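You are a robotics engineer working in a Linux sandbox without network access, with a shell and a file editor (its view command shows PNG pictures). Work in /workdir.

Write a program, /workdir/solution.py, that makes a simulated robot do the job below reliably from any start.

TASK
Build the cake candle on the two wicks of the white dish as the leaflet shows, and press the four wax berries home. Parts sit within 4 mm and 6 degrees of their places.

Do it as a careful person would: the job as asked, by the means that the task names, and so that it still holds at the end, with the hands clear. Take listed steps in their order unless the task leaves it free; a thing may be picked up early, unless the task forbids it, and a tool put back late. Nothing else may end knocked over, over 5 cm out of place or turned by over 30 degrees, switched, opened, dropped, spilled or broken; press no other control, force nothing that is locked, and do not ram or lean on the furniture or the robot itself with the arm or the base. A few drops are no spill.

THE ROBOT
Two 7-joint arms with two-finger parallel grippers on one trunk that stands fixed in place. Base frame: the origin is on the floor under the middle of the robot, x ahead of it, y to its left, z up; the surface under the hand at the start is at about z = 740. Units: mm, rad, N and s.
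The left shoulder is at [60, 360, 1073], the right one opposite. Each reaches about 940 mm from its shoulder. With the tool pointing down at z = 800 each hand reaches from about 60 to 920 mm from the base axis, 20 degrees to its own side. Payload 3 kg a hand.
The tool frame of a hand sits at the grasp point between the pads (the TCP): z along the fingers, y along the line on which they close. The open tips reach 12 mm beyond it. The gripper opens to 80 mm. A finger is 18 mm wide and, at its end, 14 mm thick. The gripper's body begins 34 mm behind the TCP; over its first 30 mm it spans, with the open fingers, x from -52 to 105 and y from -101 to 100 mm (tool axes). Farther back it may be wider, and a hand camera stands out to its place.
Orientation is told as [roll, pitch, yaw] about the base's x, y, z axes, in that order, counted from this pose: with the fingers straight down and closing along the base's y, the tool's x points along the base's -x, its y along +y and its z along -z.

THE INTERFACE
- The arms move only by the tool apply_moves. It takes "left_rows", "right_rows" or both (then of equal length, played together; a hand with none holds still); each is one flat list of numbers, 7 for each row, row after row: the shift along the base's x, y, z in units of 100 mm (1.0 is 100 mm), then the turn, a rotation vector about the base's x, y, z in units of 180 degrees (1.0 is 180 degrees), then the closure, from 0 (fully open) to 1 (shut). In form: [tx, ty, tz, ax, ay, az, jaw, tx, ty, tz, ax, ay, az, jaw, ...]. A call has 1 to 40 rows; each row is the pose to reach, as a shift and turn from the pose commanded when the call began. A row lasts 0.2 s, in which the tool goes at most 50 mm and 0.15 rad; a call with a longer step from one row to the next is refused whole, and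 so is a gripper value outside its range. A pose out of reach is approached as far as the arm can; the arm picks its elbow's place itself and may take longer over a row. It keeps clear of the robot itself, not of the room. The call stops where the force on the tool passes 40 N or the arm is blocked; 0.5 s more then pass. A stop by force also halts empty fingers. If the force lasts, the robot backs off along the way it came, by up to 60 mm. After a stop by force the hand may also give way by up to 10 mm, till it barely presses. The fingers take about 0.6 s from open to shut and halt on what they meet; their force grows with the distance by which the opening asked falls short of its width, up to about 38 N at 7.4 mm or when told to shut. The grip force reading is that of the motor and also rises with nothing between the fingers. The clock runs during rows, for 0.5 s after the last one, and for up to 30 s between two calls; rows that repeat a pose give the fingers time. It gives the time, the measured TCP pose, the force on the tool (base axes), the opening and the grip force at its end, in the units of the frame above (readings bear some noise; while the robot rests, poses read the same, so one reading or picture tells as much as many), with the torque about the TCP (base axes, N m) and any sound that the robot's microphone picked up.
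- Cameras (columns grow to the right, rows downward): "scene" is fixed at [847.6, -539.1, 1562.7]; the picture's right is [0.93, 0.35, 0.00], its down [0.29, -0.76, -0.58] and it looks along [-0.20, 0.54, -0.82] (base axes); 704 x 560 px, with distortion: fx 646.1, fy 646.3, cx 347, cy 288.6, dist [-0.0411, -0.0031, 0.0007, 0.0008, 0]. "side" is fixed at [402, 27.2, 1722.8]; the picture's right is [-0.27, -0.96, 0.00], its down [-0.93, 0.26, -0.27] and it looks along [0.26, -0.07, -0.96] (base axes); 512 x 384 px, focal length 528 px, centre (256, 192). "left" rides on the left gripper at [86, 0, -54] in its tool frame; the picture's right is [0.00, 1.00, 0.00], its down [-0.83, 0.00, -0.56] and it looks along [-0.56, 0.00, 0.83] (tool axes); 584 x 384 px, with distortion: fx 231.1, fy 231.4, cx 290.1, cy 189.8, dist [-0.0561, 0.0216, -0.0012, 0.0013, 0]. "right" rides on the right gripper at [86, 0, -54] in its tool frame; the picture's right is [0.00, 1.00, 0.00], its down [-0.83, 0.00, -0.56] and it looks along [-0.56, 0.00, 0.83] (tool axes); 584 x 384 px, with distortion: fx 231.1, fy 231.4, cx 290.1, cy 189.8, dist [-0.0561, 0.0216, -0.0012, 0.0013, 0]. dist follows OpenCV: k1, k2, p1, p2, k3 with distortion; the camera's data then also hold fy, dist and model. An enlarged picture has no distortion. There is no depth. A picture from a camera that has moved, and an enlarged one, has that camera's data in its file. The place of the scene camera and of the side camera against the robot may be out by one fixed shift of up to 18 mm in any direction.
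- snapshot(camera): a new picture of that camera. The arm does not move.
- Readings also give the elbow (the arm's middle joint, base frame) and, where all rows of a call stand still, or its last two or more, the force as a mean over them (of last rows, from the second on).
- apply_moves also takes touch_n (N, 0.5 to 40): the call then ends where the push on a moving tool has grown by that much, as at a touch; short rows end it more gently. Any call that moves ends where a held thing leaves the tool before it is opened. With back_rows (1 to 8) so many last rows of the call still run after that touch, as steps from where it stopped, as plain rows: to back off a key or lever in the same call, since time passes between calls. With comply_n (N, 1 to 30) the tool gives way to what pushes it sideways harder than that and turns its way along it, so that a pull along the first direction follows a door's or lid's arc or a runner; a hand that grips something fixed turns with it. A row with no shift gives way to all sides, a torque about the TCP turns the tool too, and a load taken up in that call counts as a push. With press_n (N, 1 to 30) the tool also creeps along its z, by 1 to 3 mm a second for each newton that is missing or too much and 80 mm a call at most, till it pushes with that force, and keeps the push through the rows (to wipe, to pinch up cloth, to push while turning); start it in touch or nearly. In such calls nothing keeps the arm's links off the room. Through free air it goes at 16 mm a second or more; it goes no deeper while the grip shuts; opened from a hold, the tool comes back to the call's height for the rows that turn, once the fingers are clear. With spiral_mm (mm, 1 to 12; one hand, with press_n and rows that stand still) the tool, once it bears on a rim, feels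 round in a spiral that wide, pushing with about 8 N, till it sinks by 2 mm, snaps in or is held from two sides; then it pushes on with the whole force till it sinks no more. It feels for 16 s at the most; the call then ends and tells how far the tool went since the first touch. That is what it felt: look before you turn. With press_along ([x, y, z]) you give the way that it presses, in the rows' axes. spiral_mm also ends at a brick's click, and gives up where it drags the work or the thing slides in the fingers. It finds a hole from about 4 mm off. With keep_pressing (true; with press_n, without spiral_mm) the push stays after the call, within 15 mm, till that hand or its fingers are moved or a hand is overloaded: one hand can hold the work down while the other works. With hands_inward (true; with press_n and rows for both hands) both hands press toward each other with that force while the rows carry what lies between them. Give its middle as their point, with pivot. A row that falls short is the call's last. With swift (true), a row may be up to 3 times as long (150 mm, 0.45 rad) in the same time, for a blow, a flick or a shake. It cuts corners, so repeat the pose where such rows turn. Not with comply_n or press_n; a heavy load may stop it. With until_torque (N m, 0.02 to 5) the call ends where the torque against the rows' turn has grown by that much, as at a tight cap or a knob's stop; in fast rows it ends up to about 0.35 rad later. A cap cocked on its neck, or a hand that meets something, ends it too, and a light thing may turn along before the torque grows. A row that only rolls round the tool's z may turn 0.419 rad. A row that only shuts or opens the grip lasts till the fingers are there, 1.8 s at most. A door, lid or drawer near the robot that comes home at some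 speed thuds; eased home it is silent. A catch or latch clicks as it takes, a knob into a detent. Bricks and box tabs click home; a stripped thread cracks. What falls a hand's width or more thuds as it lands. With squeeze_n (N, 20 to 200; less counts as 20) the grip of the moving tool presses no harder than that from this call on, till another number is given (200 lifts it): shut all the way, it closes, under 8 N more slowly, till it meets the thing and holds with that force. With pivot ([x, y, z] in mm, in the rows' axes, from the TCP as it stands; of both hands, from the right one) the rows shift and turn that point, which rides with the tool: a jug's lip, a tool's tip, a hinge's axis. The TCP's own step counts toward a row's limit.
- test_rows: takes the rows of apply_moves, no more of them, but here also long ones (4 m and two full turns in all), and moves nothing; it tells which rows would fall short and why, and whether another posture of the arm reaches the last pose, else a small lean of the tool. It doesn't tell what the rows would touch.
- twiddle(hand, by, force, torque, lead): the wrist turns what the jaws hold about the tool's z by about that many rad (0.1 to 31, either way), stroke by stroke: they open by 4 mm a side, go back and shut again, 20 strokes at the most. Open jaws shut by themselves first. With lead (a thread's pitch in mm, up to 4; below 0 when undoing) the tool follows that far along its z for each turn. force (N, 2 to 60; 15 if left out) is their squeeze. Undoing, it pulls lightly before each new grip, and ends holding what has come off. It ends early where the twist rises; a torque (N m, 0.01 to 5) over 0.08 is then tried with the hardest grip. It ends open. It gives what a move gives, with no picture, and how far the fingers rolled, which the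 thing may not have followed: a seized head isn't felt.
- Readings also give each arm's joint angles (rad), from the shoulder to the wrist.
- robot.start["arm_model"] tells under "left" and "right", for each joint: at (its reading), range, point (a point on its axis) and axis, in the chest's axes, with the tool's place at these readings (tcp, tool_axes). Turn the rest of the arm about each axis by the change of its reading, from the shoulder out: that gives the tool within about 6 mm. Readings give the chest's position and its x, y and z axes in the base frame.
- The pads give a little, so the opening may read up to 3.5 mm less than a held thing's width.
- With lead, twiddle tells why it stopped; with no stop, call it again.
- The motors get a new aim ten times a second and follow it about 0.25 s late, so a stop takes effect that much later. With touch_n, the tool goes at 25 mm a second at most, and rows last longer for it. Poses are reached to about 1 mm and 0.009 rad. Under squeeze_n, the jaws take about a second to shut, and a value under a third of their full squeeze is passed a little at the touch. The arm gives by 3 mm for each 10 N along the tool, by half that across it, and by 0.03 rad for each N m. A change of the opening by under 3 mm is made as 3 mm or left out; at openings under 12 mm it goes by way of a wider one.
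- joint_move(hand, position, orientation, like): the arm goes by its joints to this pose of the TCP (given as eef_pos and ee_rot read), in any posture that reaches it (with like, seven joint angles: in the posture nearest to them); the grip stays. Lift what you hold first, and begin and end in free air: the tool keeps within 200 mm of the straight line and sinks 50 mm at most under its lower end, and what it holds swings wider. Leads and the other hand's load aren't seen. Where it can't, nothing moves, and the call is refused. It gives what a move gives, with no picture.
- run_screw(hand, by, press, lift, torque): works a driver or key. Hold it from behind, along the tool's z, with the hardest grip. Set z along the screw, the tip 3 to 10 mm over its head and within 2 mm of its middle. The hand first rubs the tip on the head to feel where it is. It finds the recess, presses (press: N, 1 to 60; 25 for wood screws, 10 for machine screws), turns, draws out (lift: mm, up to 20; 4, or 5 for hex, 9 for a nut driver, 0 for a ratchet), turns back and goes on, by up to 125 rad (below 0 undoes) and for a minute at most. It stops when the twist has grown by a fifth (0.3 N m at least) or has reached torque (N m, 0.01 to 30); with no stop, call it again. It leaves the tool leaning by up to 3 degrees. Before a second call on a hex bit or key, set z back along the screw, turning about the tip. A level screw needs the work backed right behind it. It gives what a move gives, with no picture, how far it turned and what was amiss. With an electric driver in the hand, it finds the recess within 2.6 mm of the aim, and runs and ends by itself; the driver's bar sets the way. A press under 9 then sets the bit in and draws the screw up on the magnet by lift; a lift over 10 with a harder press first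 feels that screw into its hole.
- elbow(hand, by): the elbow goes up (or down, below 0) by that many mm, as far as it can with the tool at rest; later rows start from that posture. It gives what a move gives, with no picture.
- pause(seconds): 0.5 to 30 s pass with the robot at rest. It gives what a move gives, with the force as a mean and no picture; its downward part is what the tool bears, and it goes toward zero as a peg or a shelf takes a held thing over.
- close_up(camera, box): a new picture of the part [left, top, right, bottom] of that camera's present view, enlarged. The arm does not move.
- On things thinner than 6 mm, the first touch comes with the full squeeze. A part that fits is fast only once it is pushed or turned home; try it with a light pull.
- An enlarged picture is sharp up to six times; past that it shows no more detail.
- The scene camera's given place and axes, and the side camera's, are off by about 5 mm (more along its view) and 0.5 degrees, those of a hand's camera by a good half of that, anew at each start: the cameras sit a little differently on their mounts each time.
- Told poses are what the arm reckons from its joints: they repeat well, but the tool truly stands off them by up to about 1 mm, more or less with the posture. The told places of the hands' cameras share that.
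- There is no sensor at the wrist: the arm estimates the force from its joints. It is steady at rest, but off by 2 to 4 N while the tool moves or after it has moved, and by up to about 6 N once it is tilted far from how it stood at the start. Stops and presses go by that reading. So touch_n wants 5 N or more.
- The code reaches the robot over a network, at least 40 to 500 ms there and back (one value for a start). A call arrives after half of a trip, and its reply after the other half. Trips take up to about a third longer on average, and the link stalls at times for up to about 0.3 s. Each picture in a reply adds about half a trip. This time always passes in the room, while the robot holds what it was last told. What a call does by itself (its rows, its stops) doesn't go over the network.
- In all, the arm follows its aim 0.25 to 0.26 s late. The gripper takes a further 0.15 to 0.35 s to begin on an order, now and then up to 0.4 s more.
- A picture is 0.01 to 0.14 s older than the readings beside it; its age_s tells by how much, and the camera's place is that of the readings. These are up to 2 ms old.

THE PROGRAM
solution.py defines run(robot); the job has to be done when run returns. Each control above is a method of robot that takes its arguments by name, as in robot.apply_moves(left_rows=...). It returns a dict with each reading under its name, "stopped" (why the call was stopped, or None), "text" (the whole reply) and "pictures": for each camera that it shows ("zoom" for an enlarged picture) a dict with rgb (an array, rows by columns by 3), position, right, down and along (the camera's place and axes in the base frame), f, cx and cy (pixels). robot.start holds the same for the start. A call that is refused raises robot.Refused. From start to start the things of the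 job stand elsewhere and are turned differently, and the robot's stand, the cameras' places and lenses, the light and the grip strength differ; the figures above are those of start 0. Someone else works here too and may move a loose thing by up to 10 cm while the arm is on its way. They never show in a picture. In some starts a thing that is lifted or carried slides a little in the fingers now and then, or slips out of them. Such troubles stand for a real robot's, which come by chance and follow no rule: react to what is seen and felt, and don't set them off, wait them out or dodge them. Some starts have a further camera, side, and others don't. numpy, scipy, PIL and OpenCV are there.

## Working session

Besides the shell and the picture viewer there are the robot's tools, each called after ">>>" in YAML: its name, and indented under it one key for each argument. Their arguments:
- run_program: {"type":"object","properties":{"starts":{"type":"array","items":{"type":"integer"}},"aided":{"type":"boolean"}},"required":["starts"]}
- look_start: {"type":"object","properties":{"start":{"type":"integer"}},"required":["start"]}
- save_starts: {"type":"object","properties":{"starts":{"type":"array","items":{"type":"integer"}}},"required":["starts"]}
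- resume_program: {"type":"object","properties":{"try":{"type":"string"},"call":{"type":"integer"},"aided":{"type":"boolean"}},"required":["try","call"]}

Start 0 reads:
t: 0.0
left_eef_pos: [530.8, 133.5, 1013.2]
left_ee_rot: [0.0, 0.0, -0.002]
left_wrist_force: [0.0, 0.0, 0.0]
left_moment: [0.0, 0.0, 0.0]
left_gripper_width: 80.0
left_finger_force: 0.0
left_joint angles: [0.354, -0.007, 0.094, 2.236, 0.0, 0.915, 0.447]
left_elbow: [132.0, 324.9, 1389.9]
right_eef_pos: [551.9, -290.4, 1098.0]
right_ee_rot: [0.0, 0.0, 0.0]
right_wrist_force: [0.0, 0.0, 0.0]
right_moment: [0.0, 0.0, 0.0]
right_gripper_width: 80.0
right_finger_force: 0.1
right_joint angles: [0.079, -0.173, 0.059, 2.194, 0.012, 1.119, 0.133]
right_elbow: [86.9, -353.0, 1398.1]
chest position: [-0.3, 0.2, 1073.2]
chest axes: [[1.0, 0.0, 0.0], [0.0, 1.0, 0.0], [0.0, 0.0, 1.0]]
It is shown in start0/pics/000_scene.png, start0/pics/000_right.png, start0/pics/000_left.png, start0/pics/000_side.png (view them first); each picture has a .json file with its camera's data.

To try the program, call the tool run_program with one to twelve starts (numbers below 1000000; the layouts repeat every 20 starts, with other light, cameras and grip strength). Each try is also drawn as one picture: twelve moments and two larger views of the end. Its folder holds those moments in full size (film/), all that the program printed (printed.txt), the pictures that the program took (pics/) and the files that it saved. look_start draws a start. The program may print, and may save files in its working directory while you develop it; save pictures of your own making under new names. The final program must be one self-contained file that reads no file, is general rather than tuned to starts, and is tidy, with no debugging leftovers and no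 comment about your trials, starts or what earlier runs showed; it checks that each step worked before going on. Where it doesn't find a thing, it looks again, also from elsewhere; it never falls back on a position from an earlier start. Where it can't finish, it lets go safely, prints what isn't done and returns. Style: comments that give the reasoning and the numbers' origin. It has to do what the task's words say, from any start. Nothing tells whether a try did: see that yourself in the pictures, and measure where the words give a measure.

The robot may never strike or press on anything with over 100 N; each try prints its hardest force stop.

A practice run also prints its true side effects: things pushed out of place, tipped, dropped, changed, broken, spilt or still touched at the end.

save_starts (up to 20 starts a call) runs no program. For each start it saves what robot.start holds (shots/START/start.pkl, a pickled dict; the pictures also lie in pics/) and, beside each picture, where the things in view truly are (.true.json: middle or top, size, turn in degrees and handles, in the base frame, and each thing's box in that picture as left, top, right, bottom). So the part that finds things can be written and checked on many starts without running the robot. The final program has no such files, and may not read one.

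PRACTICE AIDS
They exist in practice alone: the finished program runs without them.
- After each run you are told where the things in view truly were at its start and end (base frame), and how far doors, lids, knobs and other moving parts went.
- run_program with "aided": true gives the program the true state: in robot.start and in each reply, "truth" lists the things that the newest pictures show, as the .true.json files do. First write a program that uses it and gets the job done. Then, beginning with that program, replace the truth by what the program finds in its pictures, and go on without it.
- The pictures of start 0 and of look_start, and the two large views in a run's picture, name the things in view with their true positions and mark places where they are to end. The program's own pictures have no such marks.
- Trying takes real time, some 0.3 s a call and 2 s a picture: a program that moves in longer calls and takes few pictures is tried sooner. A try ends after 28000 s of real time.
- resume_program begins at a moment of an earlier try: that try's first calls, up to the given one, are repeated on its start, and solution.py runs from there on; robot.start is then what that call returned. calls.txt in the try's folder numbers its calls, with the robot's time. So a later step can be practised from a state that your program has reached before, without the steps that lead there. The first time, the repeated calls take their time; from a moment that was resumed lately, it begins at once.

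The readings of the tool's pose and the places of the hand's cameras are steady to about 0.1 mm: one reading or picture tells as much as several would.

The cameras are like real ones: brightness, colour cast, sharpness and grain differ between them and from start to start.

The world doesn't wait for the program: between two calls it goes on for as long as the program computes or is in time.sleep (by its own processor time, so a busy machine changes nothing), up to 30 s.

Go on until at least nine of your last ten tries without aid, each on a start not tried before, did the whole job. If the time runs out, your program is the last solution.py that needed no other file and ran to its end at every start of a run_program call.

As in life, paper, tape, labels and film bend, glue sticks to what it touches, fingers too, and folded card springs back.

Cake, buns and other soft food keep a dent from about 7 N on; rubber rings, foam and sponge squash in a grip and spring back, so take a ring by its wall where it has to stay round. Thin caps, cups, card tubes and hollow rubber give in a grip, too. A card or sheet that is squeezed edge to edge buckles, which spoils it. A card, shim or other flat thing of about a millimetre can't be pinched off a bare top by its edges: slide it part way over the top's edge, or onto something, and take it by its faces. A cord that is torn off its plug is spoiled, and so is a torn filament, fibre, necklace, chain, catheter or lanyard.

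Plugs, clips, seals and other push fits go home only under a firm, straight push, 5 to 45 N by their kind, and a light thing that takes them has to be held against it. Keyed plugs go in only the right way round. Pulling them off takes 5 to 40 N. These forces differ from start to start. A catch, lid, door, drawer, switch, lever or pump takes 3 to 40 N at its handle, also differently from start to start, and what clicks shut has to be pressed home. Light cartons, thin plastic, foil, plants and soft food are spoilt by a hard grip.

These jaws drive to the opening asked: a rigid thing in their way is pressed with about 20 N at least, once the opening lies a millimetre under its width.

```bash
cd /workdir; ls -laR . | head -60; cat start0/pics/*.json; nproc; free -g; python3 -c "import cv2, scipy, numpy; print(cv2.__version__, scipy.__version__, numpy.__version__)"; pip list 2>/dev/null | head -80
```

```text
.:
total 16
drwxr-xr-x  4 agent agent 4096 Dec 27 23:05 .
drwxr-xr-x 22 root  root  4096 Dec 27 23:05 ..
drwxr-xr-x  2 agent agent 4096 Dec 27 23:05 pics
drwxr-xr-x  3 agent agent 4096 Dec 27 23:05 start0

./pics:
total 8
drwxr-xr-x 2 agent agent 4096 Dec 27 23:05 .
drwxr-xr-x 4 agent agent 4096 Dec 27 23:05 ..

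./start0:
total 12
drwxr-xr-x 3 agent agent 4096 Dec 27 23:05 .
drwxr-xr-x 4 agent agent 4096 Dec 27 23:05 ..
drwxr-xr-x 2 agent agent 4096 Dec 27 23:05 pics

./start0/pics:
total 1548
drwxr-xr-x 2 agent agent   4096 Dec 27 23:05 .
drwxr-xr-x 3 agent agent   4096 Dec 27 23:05 ..
-rw-r--r-- 1 agent agent    269 Jan  1  1970 000_left.json
-rw-r--r-- 1 agent agent 325963 Jan  1  1970 000_left.png
-rw-r--r-- 1 agent agent    273 Jan  1  1970 000_right.json
-rw-r--r-- 1 agent agent 320746 Jan  1  1970 000_right.png
-rw-r--r-- 1 agent agent    275 Jan  1  1970 000_scene.json
-rw-r--r-- 1 agent agent 571187 Jan  1  1970 000_scene.png
-rw-r--r-- 1 agent agent    196 Jan  1  1970 000_side.json
-rw-r--r-- 1 agent agent 334854 Jan  1  1970 000_side.png
{"position": [444.5, 133.8, 1067.4], "right": [0.003, 1.0, -0.0], "down": [0.8277, -0.0024, 0.5612], "along": [0.5612, -0.0018, -0.8277], "f": 231.1, "cx": 290.1, "cy": 189.8, "fy": 231.4, "dist": [-0.0561, 0.0216, -0.0012, 0.0013, 0], "model": "radial", "age_s": 0.02}{"position": [466.5, -290.8, 1151.6], "right": [0.0011, 1.0, -0.0008], "down": [0.8271, -0.0006, 0.562], "along": [0.562, -0.0013, -0.8271], "f": 231.1, "cx": 290.1, "cy": 189.8, "fy": 231.4, "dist": [-0.0561, 0.0216, -0.0012, 0.0013, 0], "model": "radial", "age_s": 0.032}{"position": [847.6, -539.1, 1562.7], "right": [0.9349, 0.3548, 0.0], "down": [0.2901, -0.7644, -0.5758], "along": [-0.2043, 0.5383, -0.8176], "f": 646.1, "cx": 347.0, "cy": 288.6, "fy": 646.3, "dist": [-0.0411, -0.0031, 0.0007, 0.0008, 0], "model": "radial", "age_s": 0.042}{"position": [402.0, 27.2, 1722.8], "right": [-0.2711, -0.9625, 0.0], "down": [-0.9261, 0.2609, -0.2725], "along": [0.2623, -0.0739, -0.9622], "f": 527.5, "cx": 256.0, "cy": 192.0, "age_s": 0.036}2
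               total        used        free      shared  buff/cache   available
Mem:               3           0           3           0           0           3
Swap:              0           0           0
4.12.0 1.16.1 2.3.5
```

View /workdir/start0/pics/000_scene.png

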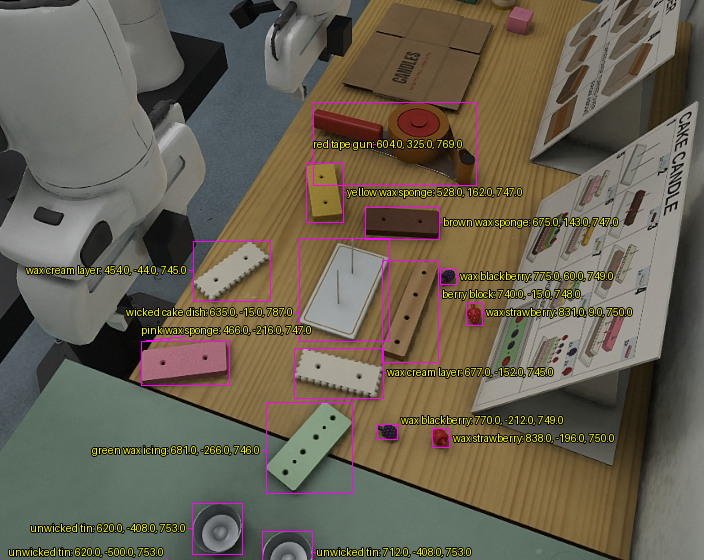

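View /workdir/start0/pics/000_right.png

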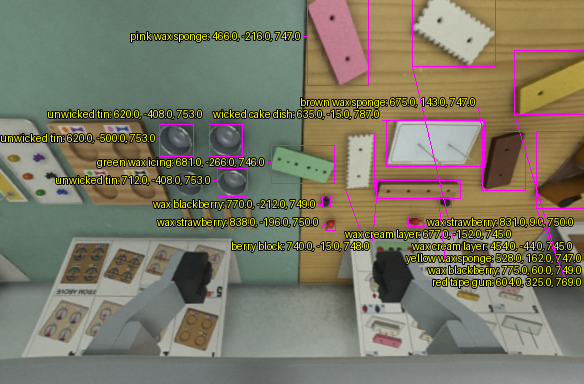

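View /workdir/start0/pics/000_left.png

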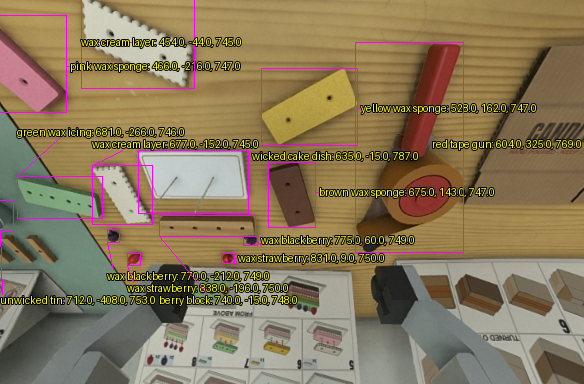

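View /workdir/start0/pics/000_side.png

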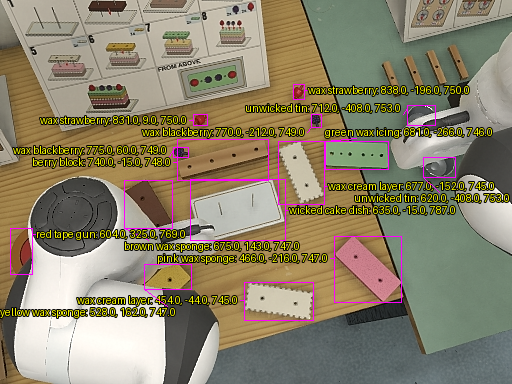

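>>> save_starts:
  starts: [0,1,2,3,4,5,6,7,8,9,10,11,12,13,14,15,16,17,18,19]

```text
shots/0: start.pkl, pics/000_scene.true.json, pics/000_right.true.json, pics/000_left.true.json, pics/000_side.true.json
shots/1: start.pkl, pics/000_scene.true.json, pics/000_right.true.json, pics/000_left.true.json, pics/000_side.true.json
shots/2: start.pkl, pics/000_scene.true.json, pics/000_right.true.json, pics/000_left.true.json, pics/000_side.true.json
shots/3: start.pkl, pics/000_scene.true.json, pics/000_right.true.json, pics/000_left.true.json, pics/000_side.true.json
shots/4: start.pkl, pics/000_scene.true.json, pics/000_right.true.json, pics/000_left.true.json, pics/000_side.true.json
shots/5: start.pkl, pics/000_scene.true.json, pics/000_right.true.json, pics/000_left.true.json, pics/000_side.true.json
shots/6: start.pkl, pics/000_scene.true.json, pics/000_right.true.json, pics/000_left.true.json, pics/000_side.true.json
shots/7: start.pkl, pics/000_scene.true.json, pics/000_right.true.json, pics/000_left.true.json, pics/000_side.true.json
shots/8: start.pkl, pics/000_scene.true.json, pics/000_right.true.json, pics/000_left.true.json, pics/000_side.true.json
shots/9: start.pkl, pics/000_scene.true.json, pics/000_right.true.json, pics/000_left.true.json, pics/000_side.true.json
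shots/10: start.pkl, pics/000_scene.true.json, pics/000_right.true.json, pics/000_left.true.json, pics/000_side.true.json
shots/11: start.pkl, pics/000_scene.true.json, pics/000_right.true.json, pics/000_left.true.json, pics/000_side.true.json
shots/12: start.pkl, pics/000_scene.true.json, pics/000_right.true.json, pics/000_left.true.json, pics/000_side.true.json
shots/13: start.pkl, pics/000_scene.true.json, pics/000_right.true.json, pics/000_left.true.json, pics/000_side.true.json
shots/14: start.pkl, pics/000_scene.true.json, pics/000_right.true.json, pics/000_left.true.json, pics/000_side.true.json
shots/15: start.pkl, pics/000_scene.true.json, pics/000_right.true.json, pics/000_left.true.json, pics/000_side.true.json
shots/16: start.pkl, pics/000_scene.true.json, pics/000_right.true.json, pics/000_left.true.json, pics/000_side.true.json
shots/17: start.pkl, pics/000_scene.true.json, pics/000_right.true.json, pics/000_left.true.json, pics/000_side.true.json
shots/18: start.pkl, pics/000_scene.true.json, pics/000_right.true.json, pics/000_left.true.json, pics/000_side.true.json
shots/19: start.pkl, pics/000_scene.true.json, pics/000_right.true.json, pics/000_left.true.json, pics/000_side.true.json
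```

```bash
cd /workdir; ls shots/0 shots/0/pics; cat shots/0/pics/000_scene.true.json; echo; python3 -c "
import pickle,pprint
s=pickle.load(open('shots/0/start.pkl','rb'))
for k,v in s.items():
    if k=='pictures':
        for c,p in v.items(): print(c,{a:(b.shape if a=='rgb' else b) for a,b in p.items()})
    else: print(k,':',v)
"
```

```text
shots/0:
pics
start.pkl

shots/0/pics:
000_left.json
000_left.png
000_left.true.json
000_right.json
000_right.png
000_right.true.json
000_scene.json
000_scene.png
000_scene.true.json
000_side.json
000_side.png
000_side.true.json
{"time_s": 0.0, "things": [{"name": "wicked cake dish", "centre": [635.0, -15.0, 787.0], "size": [162.0, 88.0, 95.0], "yaw": -90.0, "tilt": 0, "foot_top_z": [740.0, 835.0], "box": [299, 238, 389, 341]}, {"name": "brown wax sponge", "centre": [675.0, 143.0, 747.0], "size": [120.0, 50.0, 14.0], "yaw": -164.0, "tilt": 0, "foot_top_z": [740.0, 754.0], "box": [365, 207, 439, 239]}, {"name": "wax cream layer", "centre": [677.0, -152.0, 745.0], "size": [120.0, 50.0, 10.0], "yaw": -174.0, "tilt": 0, "foot_top_z": [740.0, 750.0], "box": [294, 348, 383, 398]}, {"name": "pink wax sponge", "centre": [466.0, -216.0, 747.0], "size": [120.0, 50.0, 14.0], "yaw": -151.0, "tilt": 0, "foot_top_z": [740.0, 754.0], "box": [141, 341, 229, 385]}, {"name": "wax cream layer", "centre": [454.0, -44.0, 745.0], "size": [120.0, 50.0, 10.0], "yaw": -114.0, "tilt": 0, "foot_top_z": [740.0, 750.0], "box": [193, 241, 270, 301]}, {"name": "yellow wax sponge", "centre": [528.0, 162.0, 747.0], "size": [120.0, 50.0, 14.0], "yaw": 119.0, "tilt": 0, "foot_top_z": [740.0, 754.0], "box": [306, 163, 343, 222]}, {"name": "green wax icing", "centre": [681.0, -266.0, 746.0], "size": [120.0, 50.0, 11.0], "yaw": 72.0, "tilt": 0, "foot_top_z": [740.0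, 751.0], "box": [266, 402, 352, 493]}, {"name": "wax strawberry", "centre": [831.0, 9.0, 750.0], "size": [20.0, 20.0, 32.0], "yaw": 8.0, "tilt": 110, "foot_top_z": [731.0, 769.0], "box": [466, 303, 482, 325]}, {"name": "wax blackberry", "centre": [775.0, 60.0, 749.0], "size": [19.0, 19.0, 28.0], "yaw": -116.0, "tilt": 87, "foot_top_z": [739.0, 760.0], "box": [440, 269, 456, 284]}, {"name": "wax blackberry", "centre": [770.0, -212.0, 749.0], "size": [19.0, 19.0, 28.0], "yaw": 177.0, "tilt": 87, "foot_top_z": [739.0, 760.0], "box": [377, 424, 397, 439]}, {"name": "wax strawberry", "centre": [838.0, -196.0, 750.0], "size": [20.0, 20.0, 32.0], "yaw": -179.0, "tilt": 118, "foot_top_z": [731.0, 770.0], "box": [432, 428, 449, 447]}, {"name": "red tape gun", "centre": [604.0, 325.0, 769.0], "size": [307.0, 125.0, 58.0], "yaw": 0.0, "tilt": 0, "foot_top_z": [740.0, 798.0], "handles": [[510.0, 308.0, 769.0]], "box": [313, 102, 476, 185]}, {"name": "berry block", "centre": [740.0, -15.0, 748.0], "size": [172.0, 34.0, 16.0], "yaw": -90.0, "tilt": 0, "foot_top_z": [740.0, 756.0], "box": [382, 260, 438, 362]}, {"name": "unwicked tin", "centre": [620.0, -408.0, 753.0], "size": [57.0, 57.0, 26.0], "yaw": -90.0, "tilt": 0, "foot_top_z": [740.0, 766.0], "box": [192, 503, 242, 554]}, {"name": "unwicked tin", "centre": [712.0, -408.0, 753.0], "size": [57.0, 57.0, 26.0], "yaw": -90.0, "tilt": 0, "foot_top_z": [740.0, 766.0], "box": [262, 531, 312, 583]}, {"name": "unwicked tin", "centre": [620.0, -500.0, 753.0], "size": [57.0, 57.0, 26.0], "yaw": -90.0, "tilt": 0, "foot_top_z": [740.0, 766.0], "box": [170, 578, 196, 582]}]}
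stopped : None
text : t: 0.0
left_eef_pos: [530.8, 133.5, 1013.2]
left_ee_rot: [0.0, 0.0, -0.002]
left_wrist_force: [0.0, 0.0, 0.0]
left_moment: [0.0, 0.0, 0.0]
left_gripper_width: 80.0
left_finger_force: 0.0
left_joint angles: [0.354, -0.007, 0.094, 2.236, 0.0, 0.915, 0.447]
left_elbow: [132.0, 324.9, 1389.9]
right_eef_pos: [551.9, -290.4, 1098.0]
right_ee_rot: [0.0, 0.0, 0.0]
right_wrist_force: [0.0, 0.0, 0.0]
right_moment: [0.0, 0.0, 0.0]
right_gripper_width: 80.0
right_finger_force: 0.1
right_joint angles: [0.079, -0.173, 0.059, 2.194, 0.012, 1.119, 0.133]
right_elbow: [86.9, -353.0, 1398.1]
chest position: [-0.3, 0.2, 1073.2]
chest axes: [[1.0, 0.0, 0.0], [0.0, 1.0, 0.0], [0.0, 0.0, 1.0]]
t : 0.0
left_eef_pos : [530.8, 133.5, 1013.2]
left_ee_rot : [0.0, 0.0, -0.002]
left_wrist_force : [0.0, 0.0, 0.0]
left_moment : [0.0, 0.0, 0.0]
left_gripper_width : 80.0
left_finger_force : 0.0
left_joint angles : [0.354, -0.007, 0.094, 2.236, 0.0, 0.915, 0.447]
left_elbow : [132.0, 324.9, 1389.9]
right_eef_pos : [551.9, -290.4, 1098.0]
right_ee_rot : [0.0, 0.0, 0.0]
right_wrist_force : [0.0, 0.0, 0.0]
right_moment : [0.0, 0.0, 0.0]
right_gripper_width : 80.0
right_finger_force : 0.1
right_joint angles : [0.079, -0.173, 0.059, 2.194, 0.012, 1.119, 0.133]
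right_elbow : [86.9, -353.0, 1398.1]
chest position : [-0.3, 0.2, 1073.2]
chest axes : [[1.0, 0.0, 0.0], [0.0, 1.0, 0.0], [0.0, 0.0, 1.0]]
scene {'position': array([ 847.6, -539.1, 1562.7]), 'right': array([0.9349, 0.3548, 0.    ]), 'down': array([ 0.2901, -0.7644, -0.5758]), 'along': array([-0.2043,  0.5383, -0.8176]), 'f': 646.1, 'cx': 347.0, 'cy': 288.6, 'fy': 646.3, 'dist': array([-0.0411, -0.0031,  0.0007,  0.0008,  0.    ]), 'model': 'radial', 'age_s': 0.042, 'rgb': (560, 704, 3)}
right {'position': array([ 466.5, -290.8, 1151.6]), 'right': array([ 1.1e-03,  1.0e+00, -8.0e-04]), 'down': array([ 8.271e-01, -6.000e-04,  5.620e-01]), 'along': array([ 0.562 , -0.0013, -0.8271]), 'f': 231.1, 'cx': 290.1, 'cy': 189.8, 'fy': 231.4, 'dist': array([-0.0561,  0.0216, -0.0012,  0.0013,  0.    ]), 'model': 'radial', 'age_s': 0.032, 'rgb': (384, 584, 3)}
left {'position': array([ 444.5,  133.8, 1067.4]), 'right': array([ 0.003,  1.   , -0.   ]), 'down': array([ 0.8277, -0.0024,  0.5612]), 'along': array([ 0.5612, -0.0018, -0.8277]), 'f': 231.1, 'cx': 290.1, 'cy': 189.8, 'fy': 231.4, 'dist': array([-0.0561,  0.0216, -0.0012,  0.0013,  0.    ]), 'model': 'radial', 'age_s': 0.02, 'rgb': (384, 584, 3)}
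side {'position': array([ 402. ,   27.2, 1722.8]), 'right': array([-0.2711, -0.9625,  0.    ]), 'down': array([-0.9261,  0.2609, -0.2725]), 'along': array([ 0.2623, -0.0739, -0.9622]), 'f': 527.5, 'cx': 256.0, 'cy': 192.0, 'age_s': 0.036, 'rgb': (384, 512, 3)}
arm_model : {'left': {'at': [0.35395, -0.00768, 0.0946, 2.23577, 0.00035, 0.9142, 0.44611], 'range': [[-2.86234, 2.86234], [-1.72788, 1.72788], [-2.86234, 2.86234], [0.10472, 3.03687], [-2.86234, 2.86234], [-0.57596, 3.12414], [-3.64774, 2.07694]], 'point': [[60.0, 360.0, 0.0], [60.0, 360.0, 0.0], [57.7, 360.8, 316.0], [132.1, 325.1, 316.6], [451.5, 171.5, 147.3], [451.5, 171.5, 147.3], [530.7, 133.4, 40.3]], 'axis': [[0.0, 0.0, -1.0], [0.3465, 0.938, 0.0], [0.0072, -0.0026, -1.0], [0.4336, 0.9011, 0.0007], [-0.7136, 0.3429, 0.611], [0.4334, 0.9012, 0.0004], [0.0004, -0.0007, 1.0]], 'slides': [False, False, False, False, False, False, False], 'tcp': [530.7, 133.5, -59.7], 'tool_axes': [[-1.0, 0.0022, 0.0004], [0.0022, 1.0, 0.0007], [-0.0004, 0.0007, -1.0]]}, 'right': {'at': [0.07784, -0.17191, 0.05986, 2.19458, 0.01152, 1.11823, 0.13212], 'range': [[-2.86234, 2.86234], [-1.72788, 1.72788], [-2.86234, 2.86234], [0.10472, 3.03687], [-2.86234, 2.86234], [-0.57596, 3.12414], [-3.64774, 2.07694]], 'point': [[60.0, -360.0, 0.0], [60.0, -360.0, 0.0], [6.1, -364.2, 311.3], [86.6, -353.0, 325.4], [464.6, -301.9, 231.9], [464.6, -301.9, 231.9], [551.9, -290.3, 124.9]], 'axis': [[0.0, 0.0, 1.0], [-0.0778, 0.997, 0.0], [-0.1706, -0.0133, 0.9853], [-0.1365, 0.9906, -0.0103], [0.8917, 0.1183, -0.4369], [-0.1315, 0.9913, 0.0001], [0.0004, 0.0001, -1.0]], 'slides': [False, False, False, False, False, False, False], 'tcp': [551.9, -290.3, 24.9], 'tool_axes': [[-1.0, 0.0001, -0.0004], [0.0001, 1.0, 0.0001], [0.0004, 0.0001, -1.0]]}}
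```

```bash
cd /workdir; mkdir -p tmp; python3 -c "
import pickle,cv2,numpy as np
for g in range(5):
    ims=[]
    for i in range(4*g,4*g+4):
        s=pickle.load(open(f'shots/{i}/start.pkl','rb'))
        im=s['pictures']['scene']['rgb'][:,:,::-1].copy()
        print(i,im.shape,list(s['pictures']),s['pictures']['scene']['position'],s['left_eef_pos'],s['right_eef_pos'],s['chest position'] if 'chest position' in s else '')
        im=cv2.resize(im,(704,560))
        cv2.putText(im,str(i),(10,30),0,1,(0,0,255),2)
        ims.append(im)
    cv2.imwrite(f'tmp/sc{g}.png',np.vstack([np.hstack(ims[:2]),np.hstack(ims[2:])]))
"
```

```text
0 (560, 704, 3) ['scene', 'right', 'left', 'side'] [ 847.6 -539.1 1562.7] [530.8, 133.5, 1013.2] [551.9, -290.4, 1098.0] [-0.3, 0.2, 1073.2]
1 (560, 704, 3) ['scene', 'right', 'left', 'side'] [ 252.7  521.1 1386.1] [531.2, 126.9, 1119.6] [471.8, -367.9, 1055.7] [0.0, -0.0, 1073.2]
2 (560, 704, 3) ['scene', 'right', 'left', 'side'] [ 825.8 -456.4 1537.7] [550.9, 365.0, 1029.0] [575.9, -199.4, 1083.7] [-0.0, -0.1, 1072.9]
3 (560, 704, 3) ['scene', 'right', 'left', 'side'] [ -93.4  800.8 1595.6] [480.5, 212.3, 1054.6] [506.0, -160.8, 1053.4] [-0.0, -0.1, 1073.2]
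4 (560, 704, 3) ['scene', 'right', 'left', 'side'] [ 907.9 -603.4 1864.6] [545.9, 249.5, 1010.2] [504.5, -208.0, 1062.8] [-0.1, -0.0, 1072.9]
5 (560, 704, 3) ['scene', 'right', 'left', 'side'] [ 289.2  977.1 1539.7] [510.4, 224.5, 1092.0] [486.1, -185.9, 1054.6] [-0.0, -0.0, 1072.8]
6 (560, 704, 3) ['scene', 'right', 'left', 'side'] [ 871.4  595.1 1917.7] [476.1, 262.9, 1066.2] [571.1, -165.1, 1111.3] [0.1, 0.0, 1072.9]
7 (560, 704, 3) ['scene', 'right', 'left', 'side'] [ 823.5  849.9 1834. ] [499.1, 316.7, 1062.0] [677.5, -121.6, 1077.7] [-0.0, -0.1, 1073.0]
8 (560, 704, 3) ['scene', 'right', 'left', 'side'] [ 230.9  573.2 1459.6] [606.2, 209.0, 1083.1] [587.9, -275.4, 1057.1] [0.1, 0.0, 1073.1]
9 (560, 704, 3) ['scene', 'right', 'left', 'side'] [ -49.4  750.7 1584.4] [545.4, 160.6, 1092.3] [548.4, -210.4, 1013.9] [0.2, 0.1, 1073.0]
10 (560, 704, 3) ['scene', 'right', 'left', 'side'] [ 915.4  497.2 1492.3] [537.0, 312.9, 1108.4] [551.3, -134.5, 1047.2] [-0.1, -0.1, 1073.0]
11 (560, 704, 3) ['scene', 'right', 'left', 'side'] [ 193.9  543.3 1390.8] [624.7, 117.0, 1039.1] [550.5, -284.9, 1078.8] [-0.0, 0.1, 1073.1]
12 (560, 704, 3) ['scene', 'right', 'left', 'side'] [ 381.8  679.3 1395.6] [472.8, 247.2, 1091.1] [600.9, -224.4, 1117.9] [-0.1, -0.1, 1073.1]
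13 (560, 704, 3) ['scene', 'right', 'left', 'side'] [ 919.5 -869.3 1621.4] [590.9, 292.4, 1030.8] [550.9, -235.4, 1092.2] [-0.2, 0.1, 1073.1]
14 (560, 704, 3) ['scene', 'right', 'left', 'side'] [-301.3 1012.7 1847.8] [590.2, 204.3, 1033.3] [579.8, -271.2, 1012.2] [0.0, -0.1, 1072.9]
15 (560, 704, 3) ['scene', 'right', 'left', 'side'] [ 833.1 -454.5 1545. ] [614.3, 153.3, 1082.9] [455.4, -315.7, 1060.8] [0.1, 0.0, 1073.0]
16 (560, 704, 3) ['scene', 'right', 'left', 'side'] [ 823.3 -310.  1567.3] [605.0, 316.4, 1077.3] [519.9, -191.4, 1081.7] [0.0, -0.2, 1073.2]
17 (560, 704, 3) ['scene', 'right', 'left', 'side'] [ 874.7  626.5 1461.4] [491.7, 230.2, 1042.5] [520.4, -193.7, 1050.2] [0.1, -0.1, 1073.0]
18 (560, 704, 3) ['scene', 'right', 'left', 'side'] [ 252.4  652.5 1322.2] [582.8, 238.1, 1103.8] [457.9, -250.6, 1067.4] [0.1, 0.1, 1073.0]
19 (560, 704, 3) ['scene', 'right', 'left', 'side'] [ 113.7 -607.5 1333.1] [529.2, 232.1, 1028.7] [487.5, -193.9, 1080.7] [0.0, -0.0, 1073.2]
```

View /workdir/tmp/sc0.png

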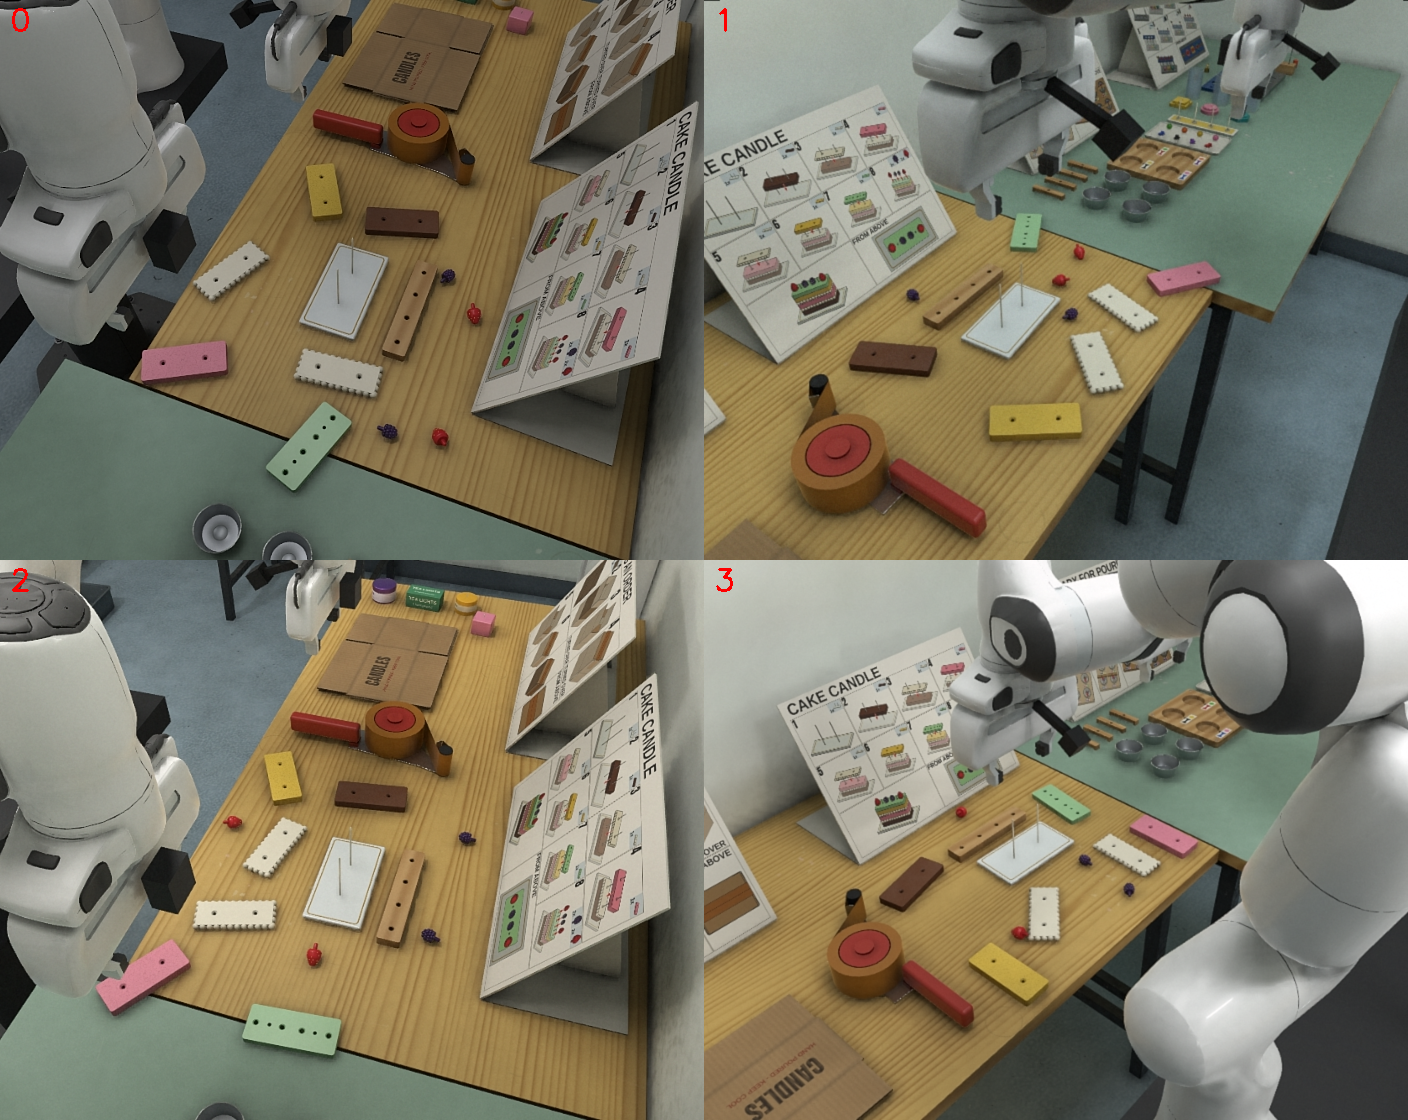

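View /workdir/tmp/sc1.png

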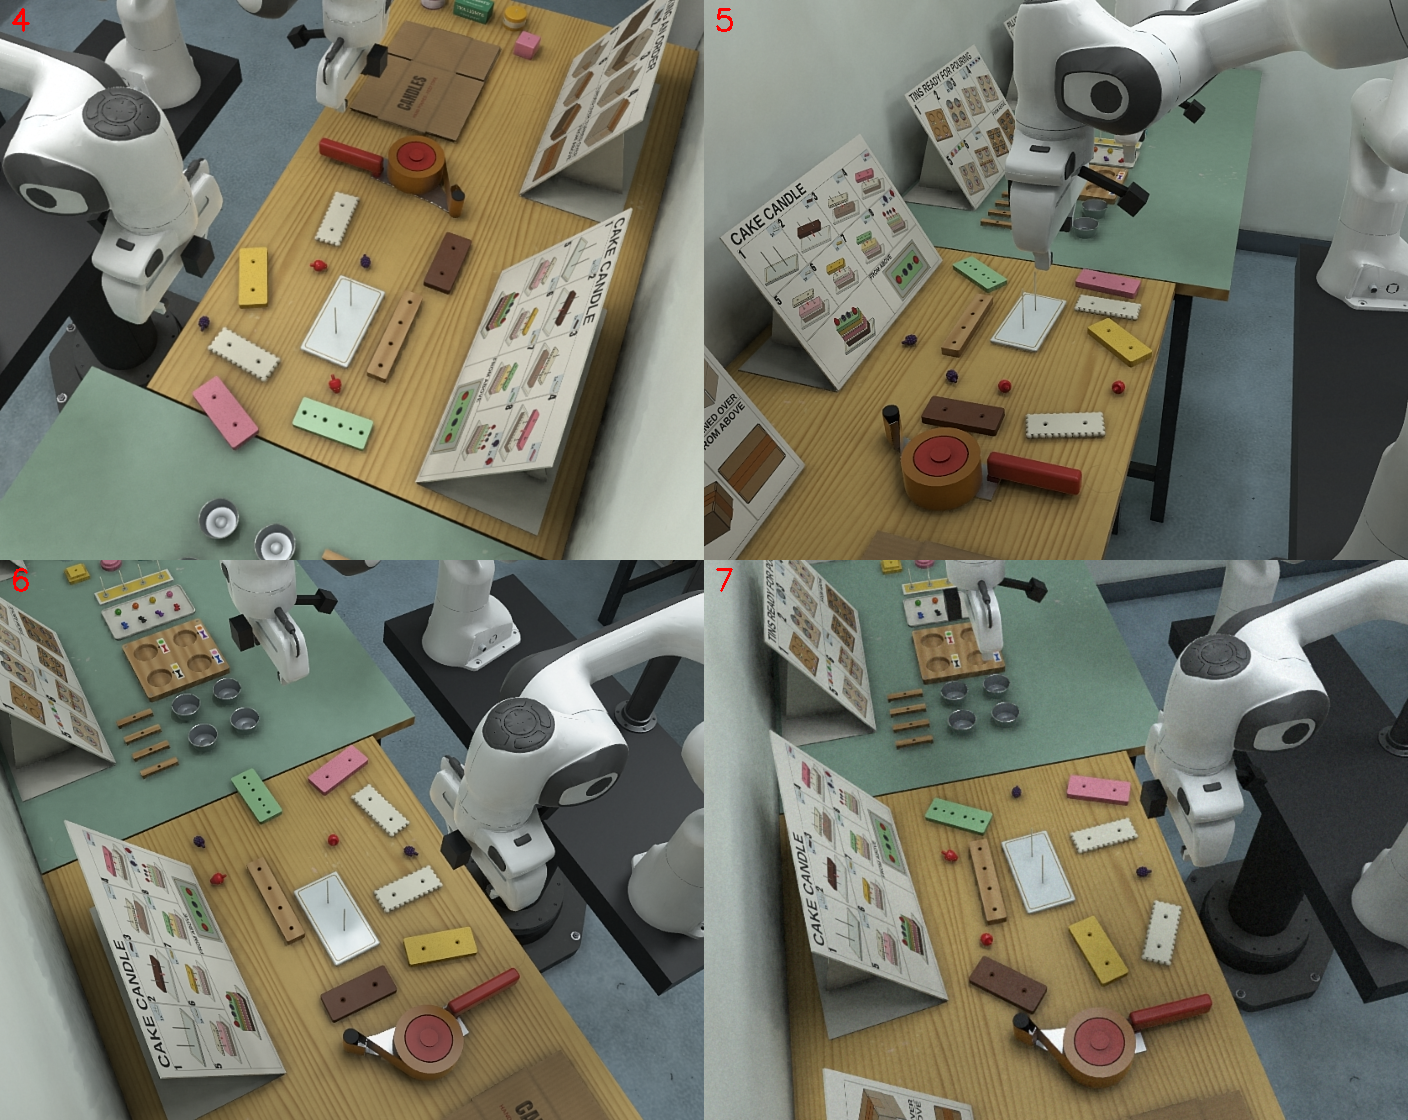

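```bash
cd /workdir; cat > tmp/tr.py <<'E'
import json,glob
def things(i):
    out=[]
    for f in sorted(glob.glob(f'/workdir/shots/{i}/pics/*.true.json')):
        for t in json.load(open(f))['things']:
            if not any(o['name']==t['name'] and o['centre']==t['centre'] for o in out): out.append(t)
    return out
if __name__=='__main__':
  for i in range(20):
    T=things(i)
    print(i,' | '.join(f"{t['name'].replace('wax ','').replace(' sponge','').replace(' layer','').replace('wicked cake ','')} {[int(c) for c in t['centre']]} {int(t['yaw'])}"+(f" t{t['tilt']}" if t['tilt'] else '') for t in sorted(T,key=lambda t:t['name']) if any(k in t['name'] for k in ['wax','dish','block'])))
  import collections
  print(collections.Counter((t['name'],tuple(t['size'])) for i in range(20) for t in things(i)))
E
python3 tmp/tr.py
```

```text
0 berry block [740, -15, 748] -90 | brown [675, 143, 747] -164 | green icing [681, -266, 746] 72 | pink [466, -216, 747] -151 | blackberry [775, 60, 749] -116 t87 | blackberry [770, -212, 749] 177 t87 | cream [677, -152, 745] -174 | cream [454, -44, 745] -114 | strawberry [831, 9, 750] 8 t110 | strawberry [838, -196, 750] -179 t118 | dish [635, -15, 787] -90 | yellow [528, 162, 747] 119
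1 brown [783, 109, 747] -153 | green icing [817, -283, 746] -61 | pink [504, -310, 747] -127 | blackberry [860, -15, 749] 172 t87 | blackberry [617, -117, 749] 67 t87 | cream [558, -184, 745] 162 | cream [533, -52, 745] 136 | strawberry [677, -184, 750] 92 t110 | strawberry [695, -276, 750] -172 t118 | dish [691, -62, 787] -86 | yellow [543, 92, 747] 36
2 brown [640, 327, 747] -171 | green icing [656, -113, 746] 6 | pink [435, -98, 747] 56 | blackberry [796, 77, 749] -13 t87 | blackberry [814, 277, 749] -3 t87 | cream [514, 35, 745] -163 | cream [524, 176, 745] -102 | strawberry [438, 202, 750] 108 t110 | strawberry [647, 1, 750] -34 t118 | dish [651, 141, 787] -89 | yellow [479, 329, 747] -61
3 berry block [690, 85, 748] -90 | brown [690, 266, 747] -77 | green icing [652, -76, 746] 172 | pink [445, -122, 747] -1 | blackberry [506, 28, 749] 179 t87 | blackberry [403, 39, 749] 131 t87 | cream [465, -36, 745] -3 | cream [476, 171, 745] 132 | strawberry [472, 233, 750] 77 t110 | strawberry [773, 74, 750] -12 t118 | dish [604, 75, 787] -92 | yellow [430, 303, 747] 1
4 brown [771, 161, 747] -90 | green icing [708, -201, 746] -177 | pink [544, -253, 747] -27 | blackberry [634, 103, 749] 118 t87 | blackberry [432, -126, 749] -75 t87 | cream [521, -148, 745] -8 | cream [547, 174, 745] -85 | strawberry [561, 60, 750] 103 t110 | strawberry [684, -139, 750] 4 t118 | dish [647, -22, 787] -91 | yellow [465, -7, 747] -63
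5 berry block [740, -15, 748] -90 | brown [661, 209, 747] 2 | green icing [782, -181, 746] 147 | pink [527, -216, 747] -5 | blackberry [821, 61, 749] 45 t87 | blackberry [711, 131, 749] 136 t87 | cream [510, -139, 745] 0 | cream [506, 184, 745] -162 | strawberry [444, 82, 750] -33 t110 | strawberry [621, 130, 750] 0 t118 | dish [638, -58, 787] -94 | yellow [468, -39, 747] 142
6 berry block [690, 35, 748] -90 | brown [642, 257, 747] -2 | green icing [625, -186, 746] -86 | pink [456, -165, 747] -165 | blackberry [426, 64, 749] 128 t87 | blackberry [762, -138, 749] 104 t87 | cream [430, -45, 745] 102 | cream [469, 126, 745] -1 | strawberry [762, -51, 750] 58 t110 | strawberry [542, -25, 750] -64 t118 | dish [610, 115, 787] -90 | yellow [478, 249, 747] -17
7 brown [748, 340, 747] 138 | green icing [763, -22, 746] 147 | pink [487, -20, 747] 157 | blackberry [465, 185, 749] 172 t87 | blackberry [644, -54, 749] -107 t87 | cream [509, 87, 745] 4 | cream [474, 309, 745] 60 | strawberry [796, 66, 750] -141 t110 | strawberry [765, 253, 750] -19 t118 | dish [649, 135, 787] -85 | yellow [589, 316, 747] -78
8 brown [601, 222, 747] 19 | green icing [673, -136, 746] 32 | pink [498, -174, 747] -84 | blackberry [731, -22, 749] -77 t87 | blackberry [704, 258, 749] 83 t87 | cream [447, -55, 745] -179 | cream [436, 137, 745] -129 | strawberry [444, 87, 750] -74 t110 | strawberry [499, 36, 750] -27 t118 | dish [589, 65, 787] -87 | yellow [430, 248, 747] -7
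9 brown [669, 235, 747] 25 | green icing [638, -43, 746] 80 | pink [408, -193, 747] 85 | blackberry [810, 145, 749] -90 t87 | blackberry [802, -27, 749] -82 t87 | cream [508, 44, 745] -104 | cream [502, 188, 745] 7 | strawberry [704, -159, 750] -1 t110 | strawberry [739, -82, 750] -91 t118 | dish [528, -181, 787] -89 | yellow [506, 266, 747] 0
10 berry block [690, 85, 748] -90 | brown [653, 251, 747] 21 | green icing [613, -148, 746] 112 | pink [453, -112, 747] -8 | blackberry [471, 275, 749] -74 t87 | blackberry [735, -101, 749] -159 t87 | cream [469, -6, 745] 167 | cream [392, 258, 745] -87 | strawberry [760, 137, 750] 62 t110 | strawberry [514, 278, 750] -159 t118 | dish [599, 48, 787] -89 | yellow [454, 107, 747] -42
11 berry block [690, -65, 748] -90 | brown [701, 109, 747] -123 | green icing [687, -290, 746] 121 | pink [476, -267, 747] 4 | blackberry [599, 60, 749] 100 t87 | blackberry [743, -52, 749] 43 t87 | cream [447, -189, 745] 1 | cream [474, 51, 745] 0 | strawberry [499, -106, 750] 88 t110 | strawberry [498, -3, 750] 85 t118 | dish [602, -98, 787] -94 | yellow [473, 140, 747] 4
12 brown [750, 213, 747] -1 | green icing [830, -135, 746] 46 | pink [471, -211, 747] -137 | blackberry [728, 278, 749] 7 t87 | blackberry [579, 46, 749] -5 t87 | cream [536, -63, 745] -40 | cream [531, 118, 745] 1 | strawberry [872, 192, 750] -3 t110 | strawberry [853, 69, 750] 9 t118 | dish [699, 55, 787] -81 | yellow [547, 234, 747] 1
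13 brown [679, 202, 747] -8 | green icing [693, -128, 746] 49 | pink [559, -213, 747] -47 | blackberry [388, -28, 749] -73 t87 | blackberry [493, -27, 749] 76 t87 | cream [438, -96, 745] 0 | cream [428, 61, 745] 28 | strawberry [552, -95, 750] -88 t110 | strawberry [727, 277, 750] 29 t118 | dish [595, 47, 787] -90 | yellow [502, 221, 747] -92
14 brown [693, 227, 747] 153 | green icing [498, 18, 746] 162 | pink [566, -127, 747] 101 | blackberry [742, -89, 749] -29 t87 | blackberry [833, -99, 749] -127 t87 | cream [762, -189, 745] -136 | cream [537, 163, 745] -1 | strawberry [548, 94, 750] -143 t110 | strawberry [790, 45, 750] 7 t118 | dish [635, 35, 787] -90 | yellow [530, 253, 747] -15
15 brown [608, 121, 747] 2 | green icing [593, -234, 746] -83 | pink [462, -261, 747] 0 | blackberry [696, -254, 749] -14 t87 | blackberry [675, -195, 749] 72 t87 | cream [464, -174, 745] 1 | cream [411, 0, 745] -74 | strawberry [422, -117, 750] -50 t110 | strawberry [720, 146, 750] 40 t118 | dish [560, -33, 787] 121 | yellow [450, 130, 747] 16
16 brown [611, 215, 747] -168 | green icing [638, -155, 746] 172 | pink [434, -171, 747] 177 | blackberry [766, -39, 749] -86 t87 | blackberry [534, -99, 759] 102 t87 | cream [501, -65, 745] -16 | cream [431, 157, 745] -4 | strawberry [584, 91, 750] 47 t110 | strawberry [627, -72, 750] 84 t118 | dish [459, 60, 787] 175 | yellow [440, 261, 747] 4
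17 berry block [690, 85, 748] -90 | brown [720, 277, 747] 62 | green icing [736, -110, 746] 154 | pink [433, -156, 747] 66 | blackberry [587, 261, 749] -147 t87 | blackberry [772, 15, 749] 75 t87 | cream [459, -43, 745] 1 | cream [436, 157, 745] 92 | strawberry [606, -56, 750] -162 t110 | strawberry [499, 82, 750] -140 t118 | dish [599, 91, 787] -96 | yellow [483, 294, 747] 146
18 berry block [690, 35, 748] -90 | brown [693, 204, 747] 80 | green icing [694, -161, 746] -57 | pink [461, -207, 747] -104 | blackberry [583, -78, 749] 159 t87 | blackberry [492, 115, 749] 106 t87 | cream [466, -96, 745] -7 | cream [498, 203, 745] -5 | strawberry [394, -80, 750] -176 t57 | strawberry [768, -22, 750] 20 t118 | dish [589, 57, 787] -92 | yellow [423, 82, 747] 106
19 brown [674, 182, 747] -40 | green icing [692, -193, 746] -113 | pink [558, -236, 747] -175 | blackberry [458, 86, 749] 72 t87 | blackberry [473, -99, 749] -99 t87 | cream [499, -163, 745] 1 | cream [497, -6, 745] -134 | strawberry [793, 108, 750] 90 t110 | strawberry [411, 149, 750] 158 t118 | dish [646, 7, 787] -100 | yellow [530, 171, 747] 19Traceback (most recent call last):
  File "/workdir/tmp/tr.py", line 13, in <module>
    print(collections.Counter((t['name'],tuple(t['size'])) for i in range(20) for t in things(i)))
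          ~~~~~~~~~~~~~~~~~~~^^^^^^^^^^^^^^^^^^^^^^^^^^^^^^^^^^^^^^^^^^^^^^^^^^^^^^^^^^^^^^^^^^^^
    self.update(iterable, **kwds)
    ~~~~~~~~~~~^^^^^^^^^^^^^^^^^^
    _count_elements(self, iterable)
    ~~~~~~~~~~~~~~~^^^^^^^^^^^^^^^^
  File "/workdir/tmp/tr.py", line 13, in <genexpr>
    print(collections.Counter((t['name'],tuple(t['size'])) for i in range(20) for t in things(i)))
                                               ~^^^^^^^^
KeyError: 'size'
```

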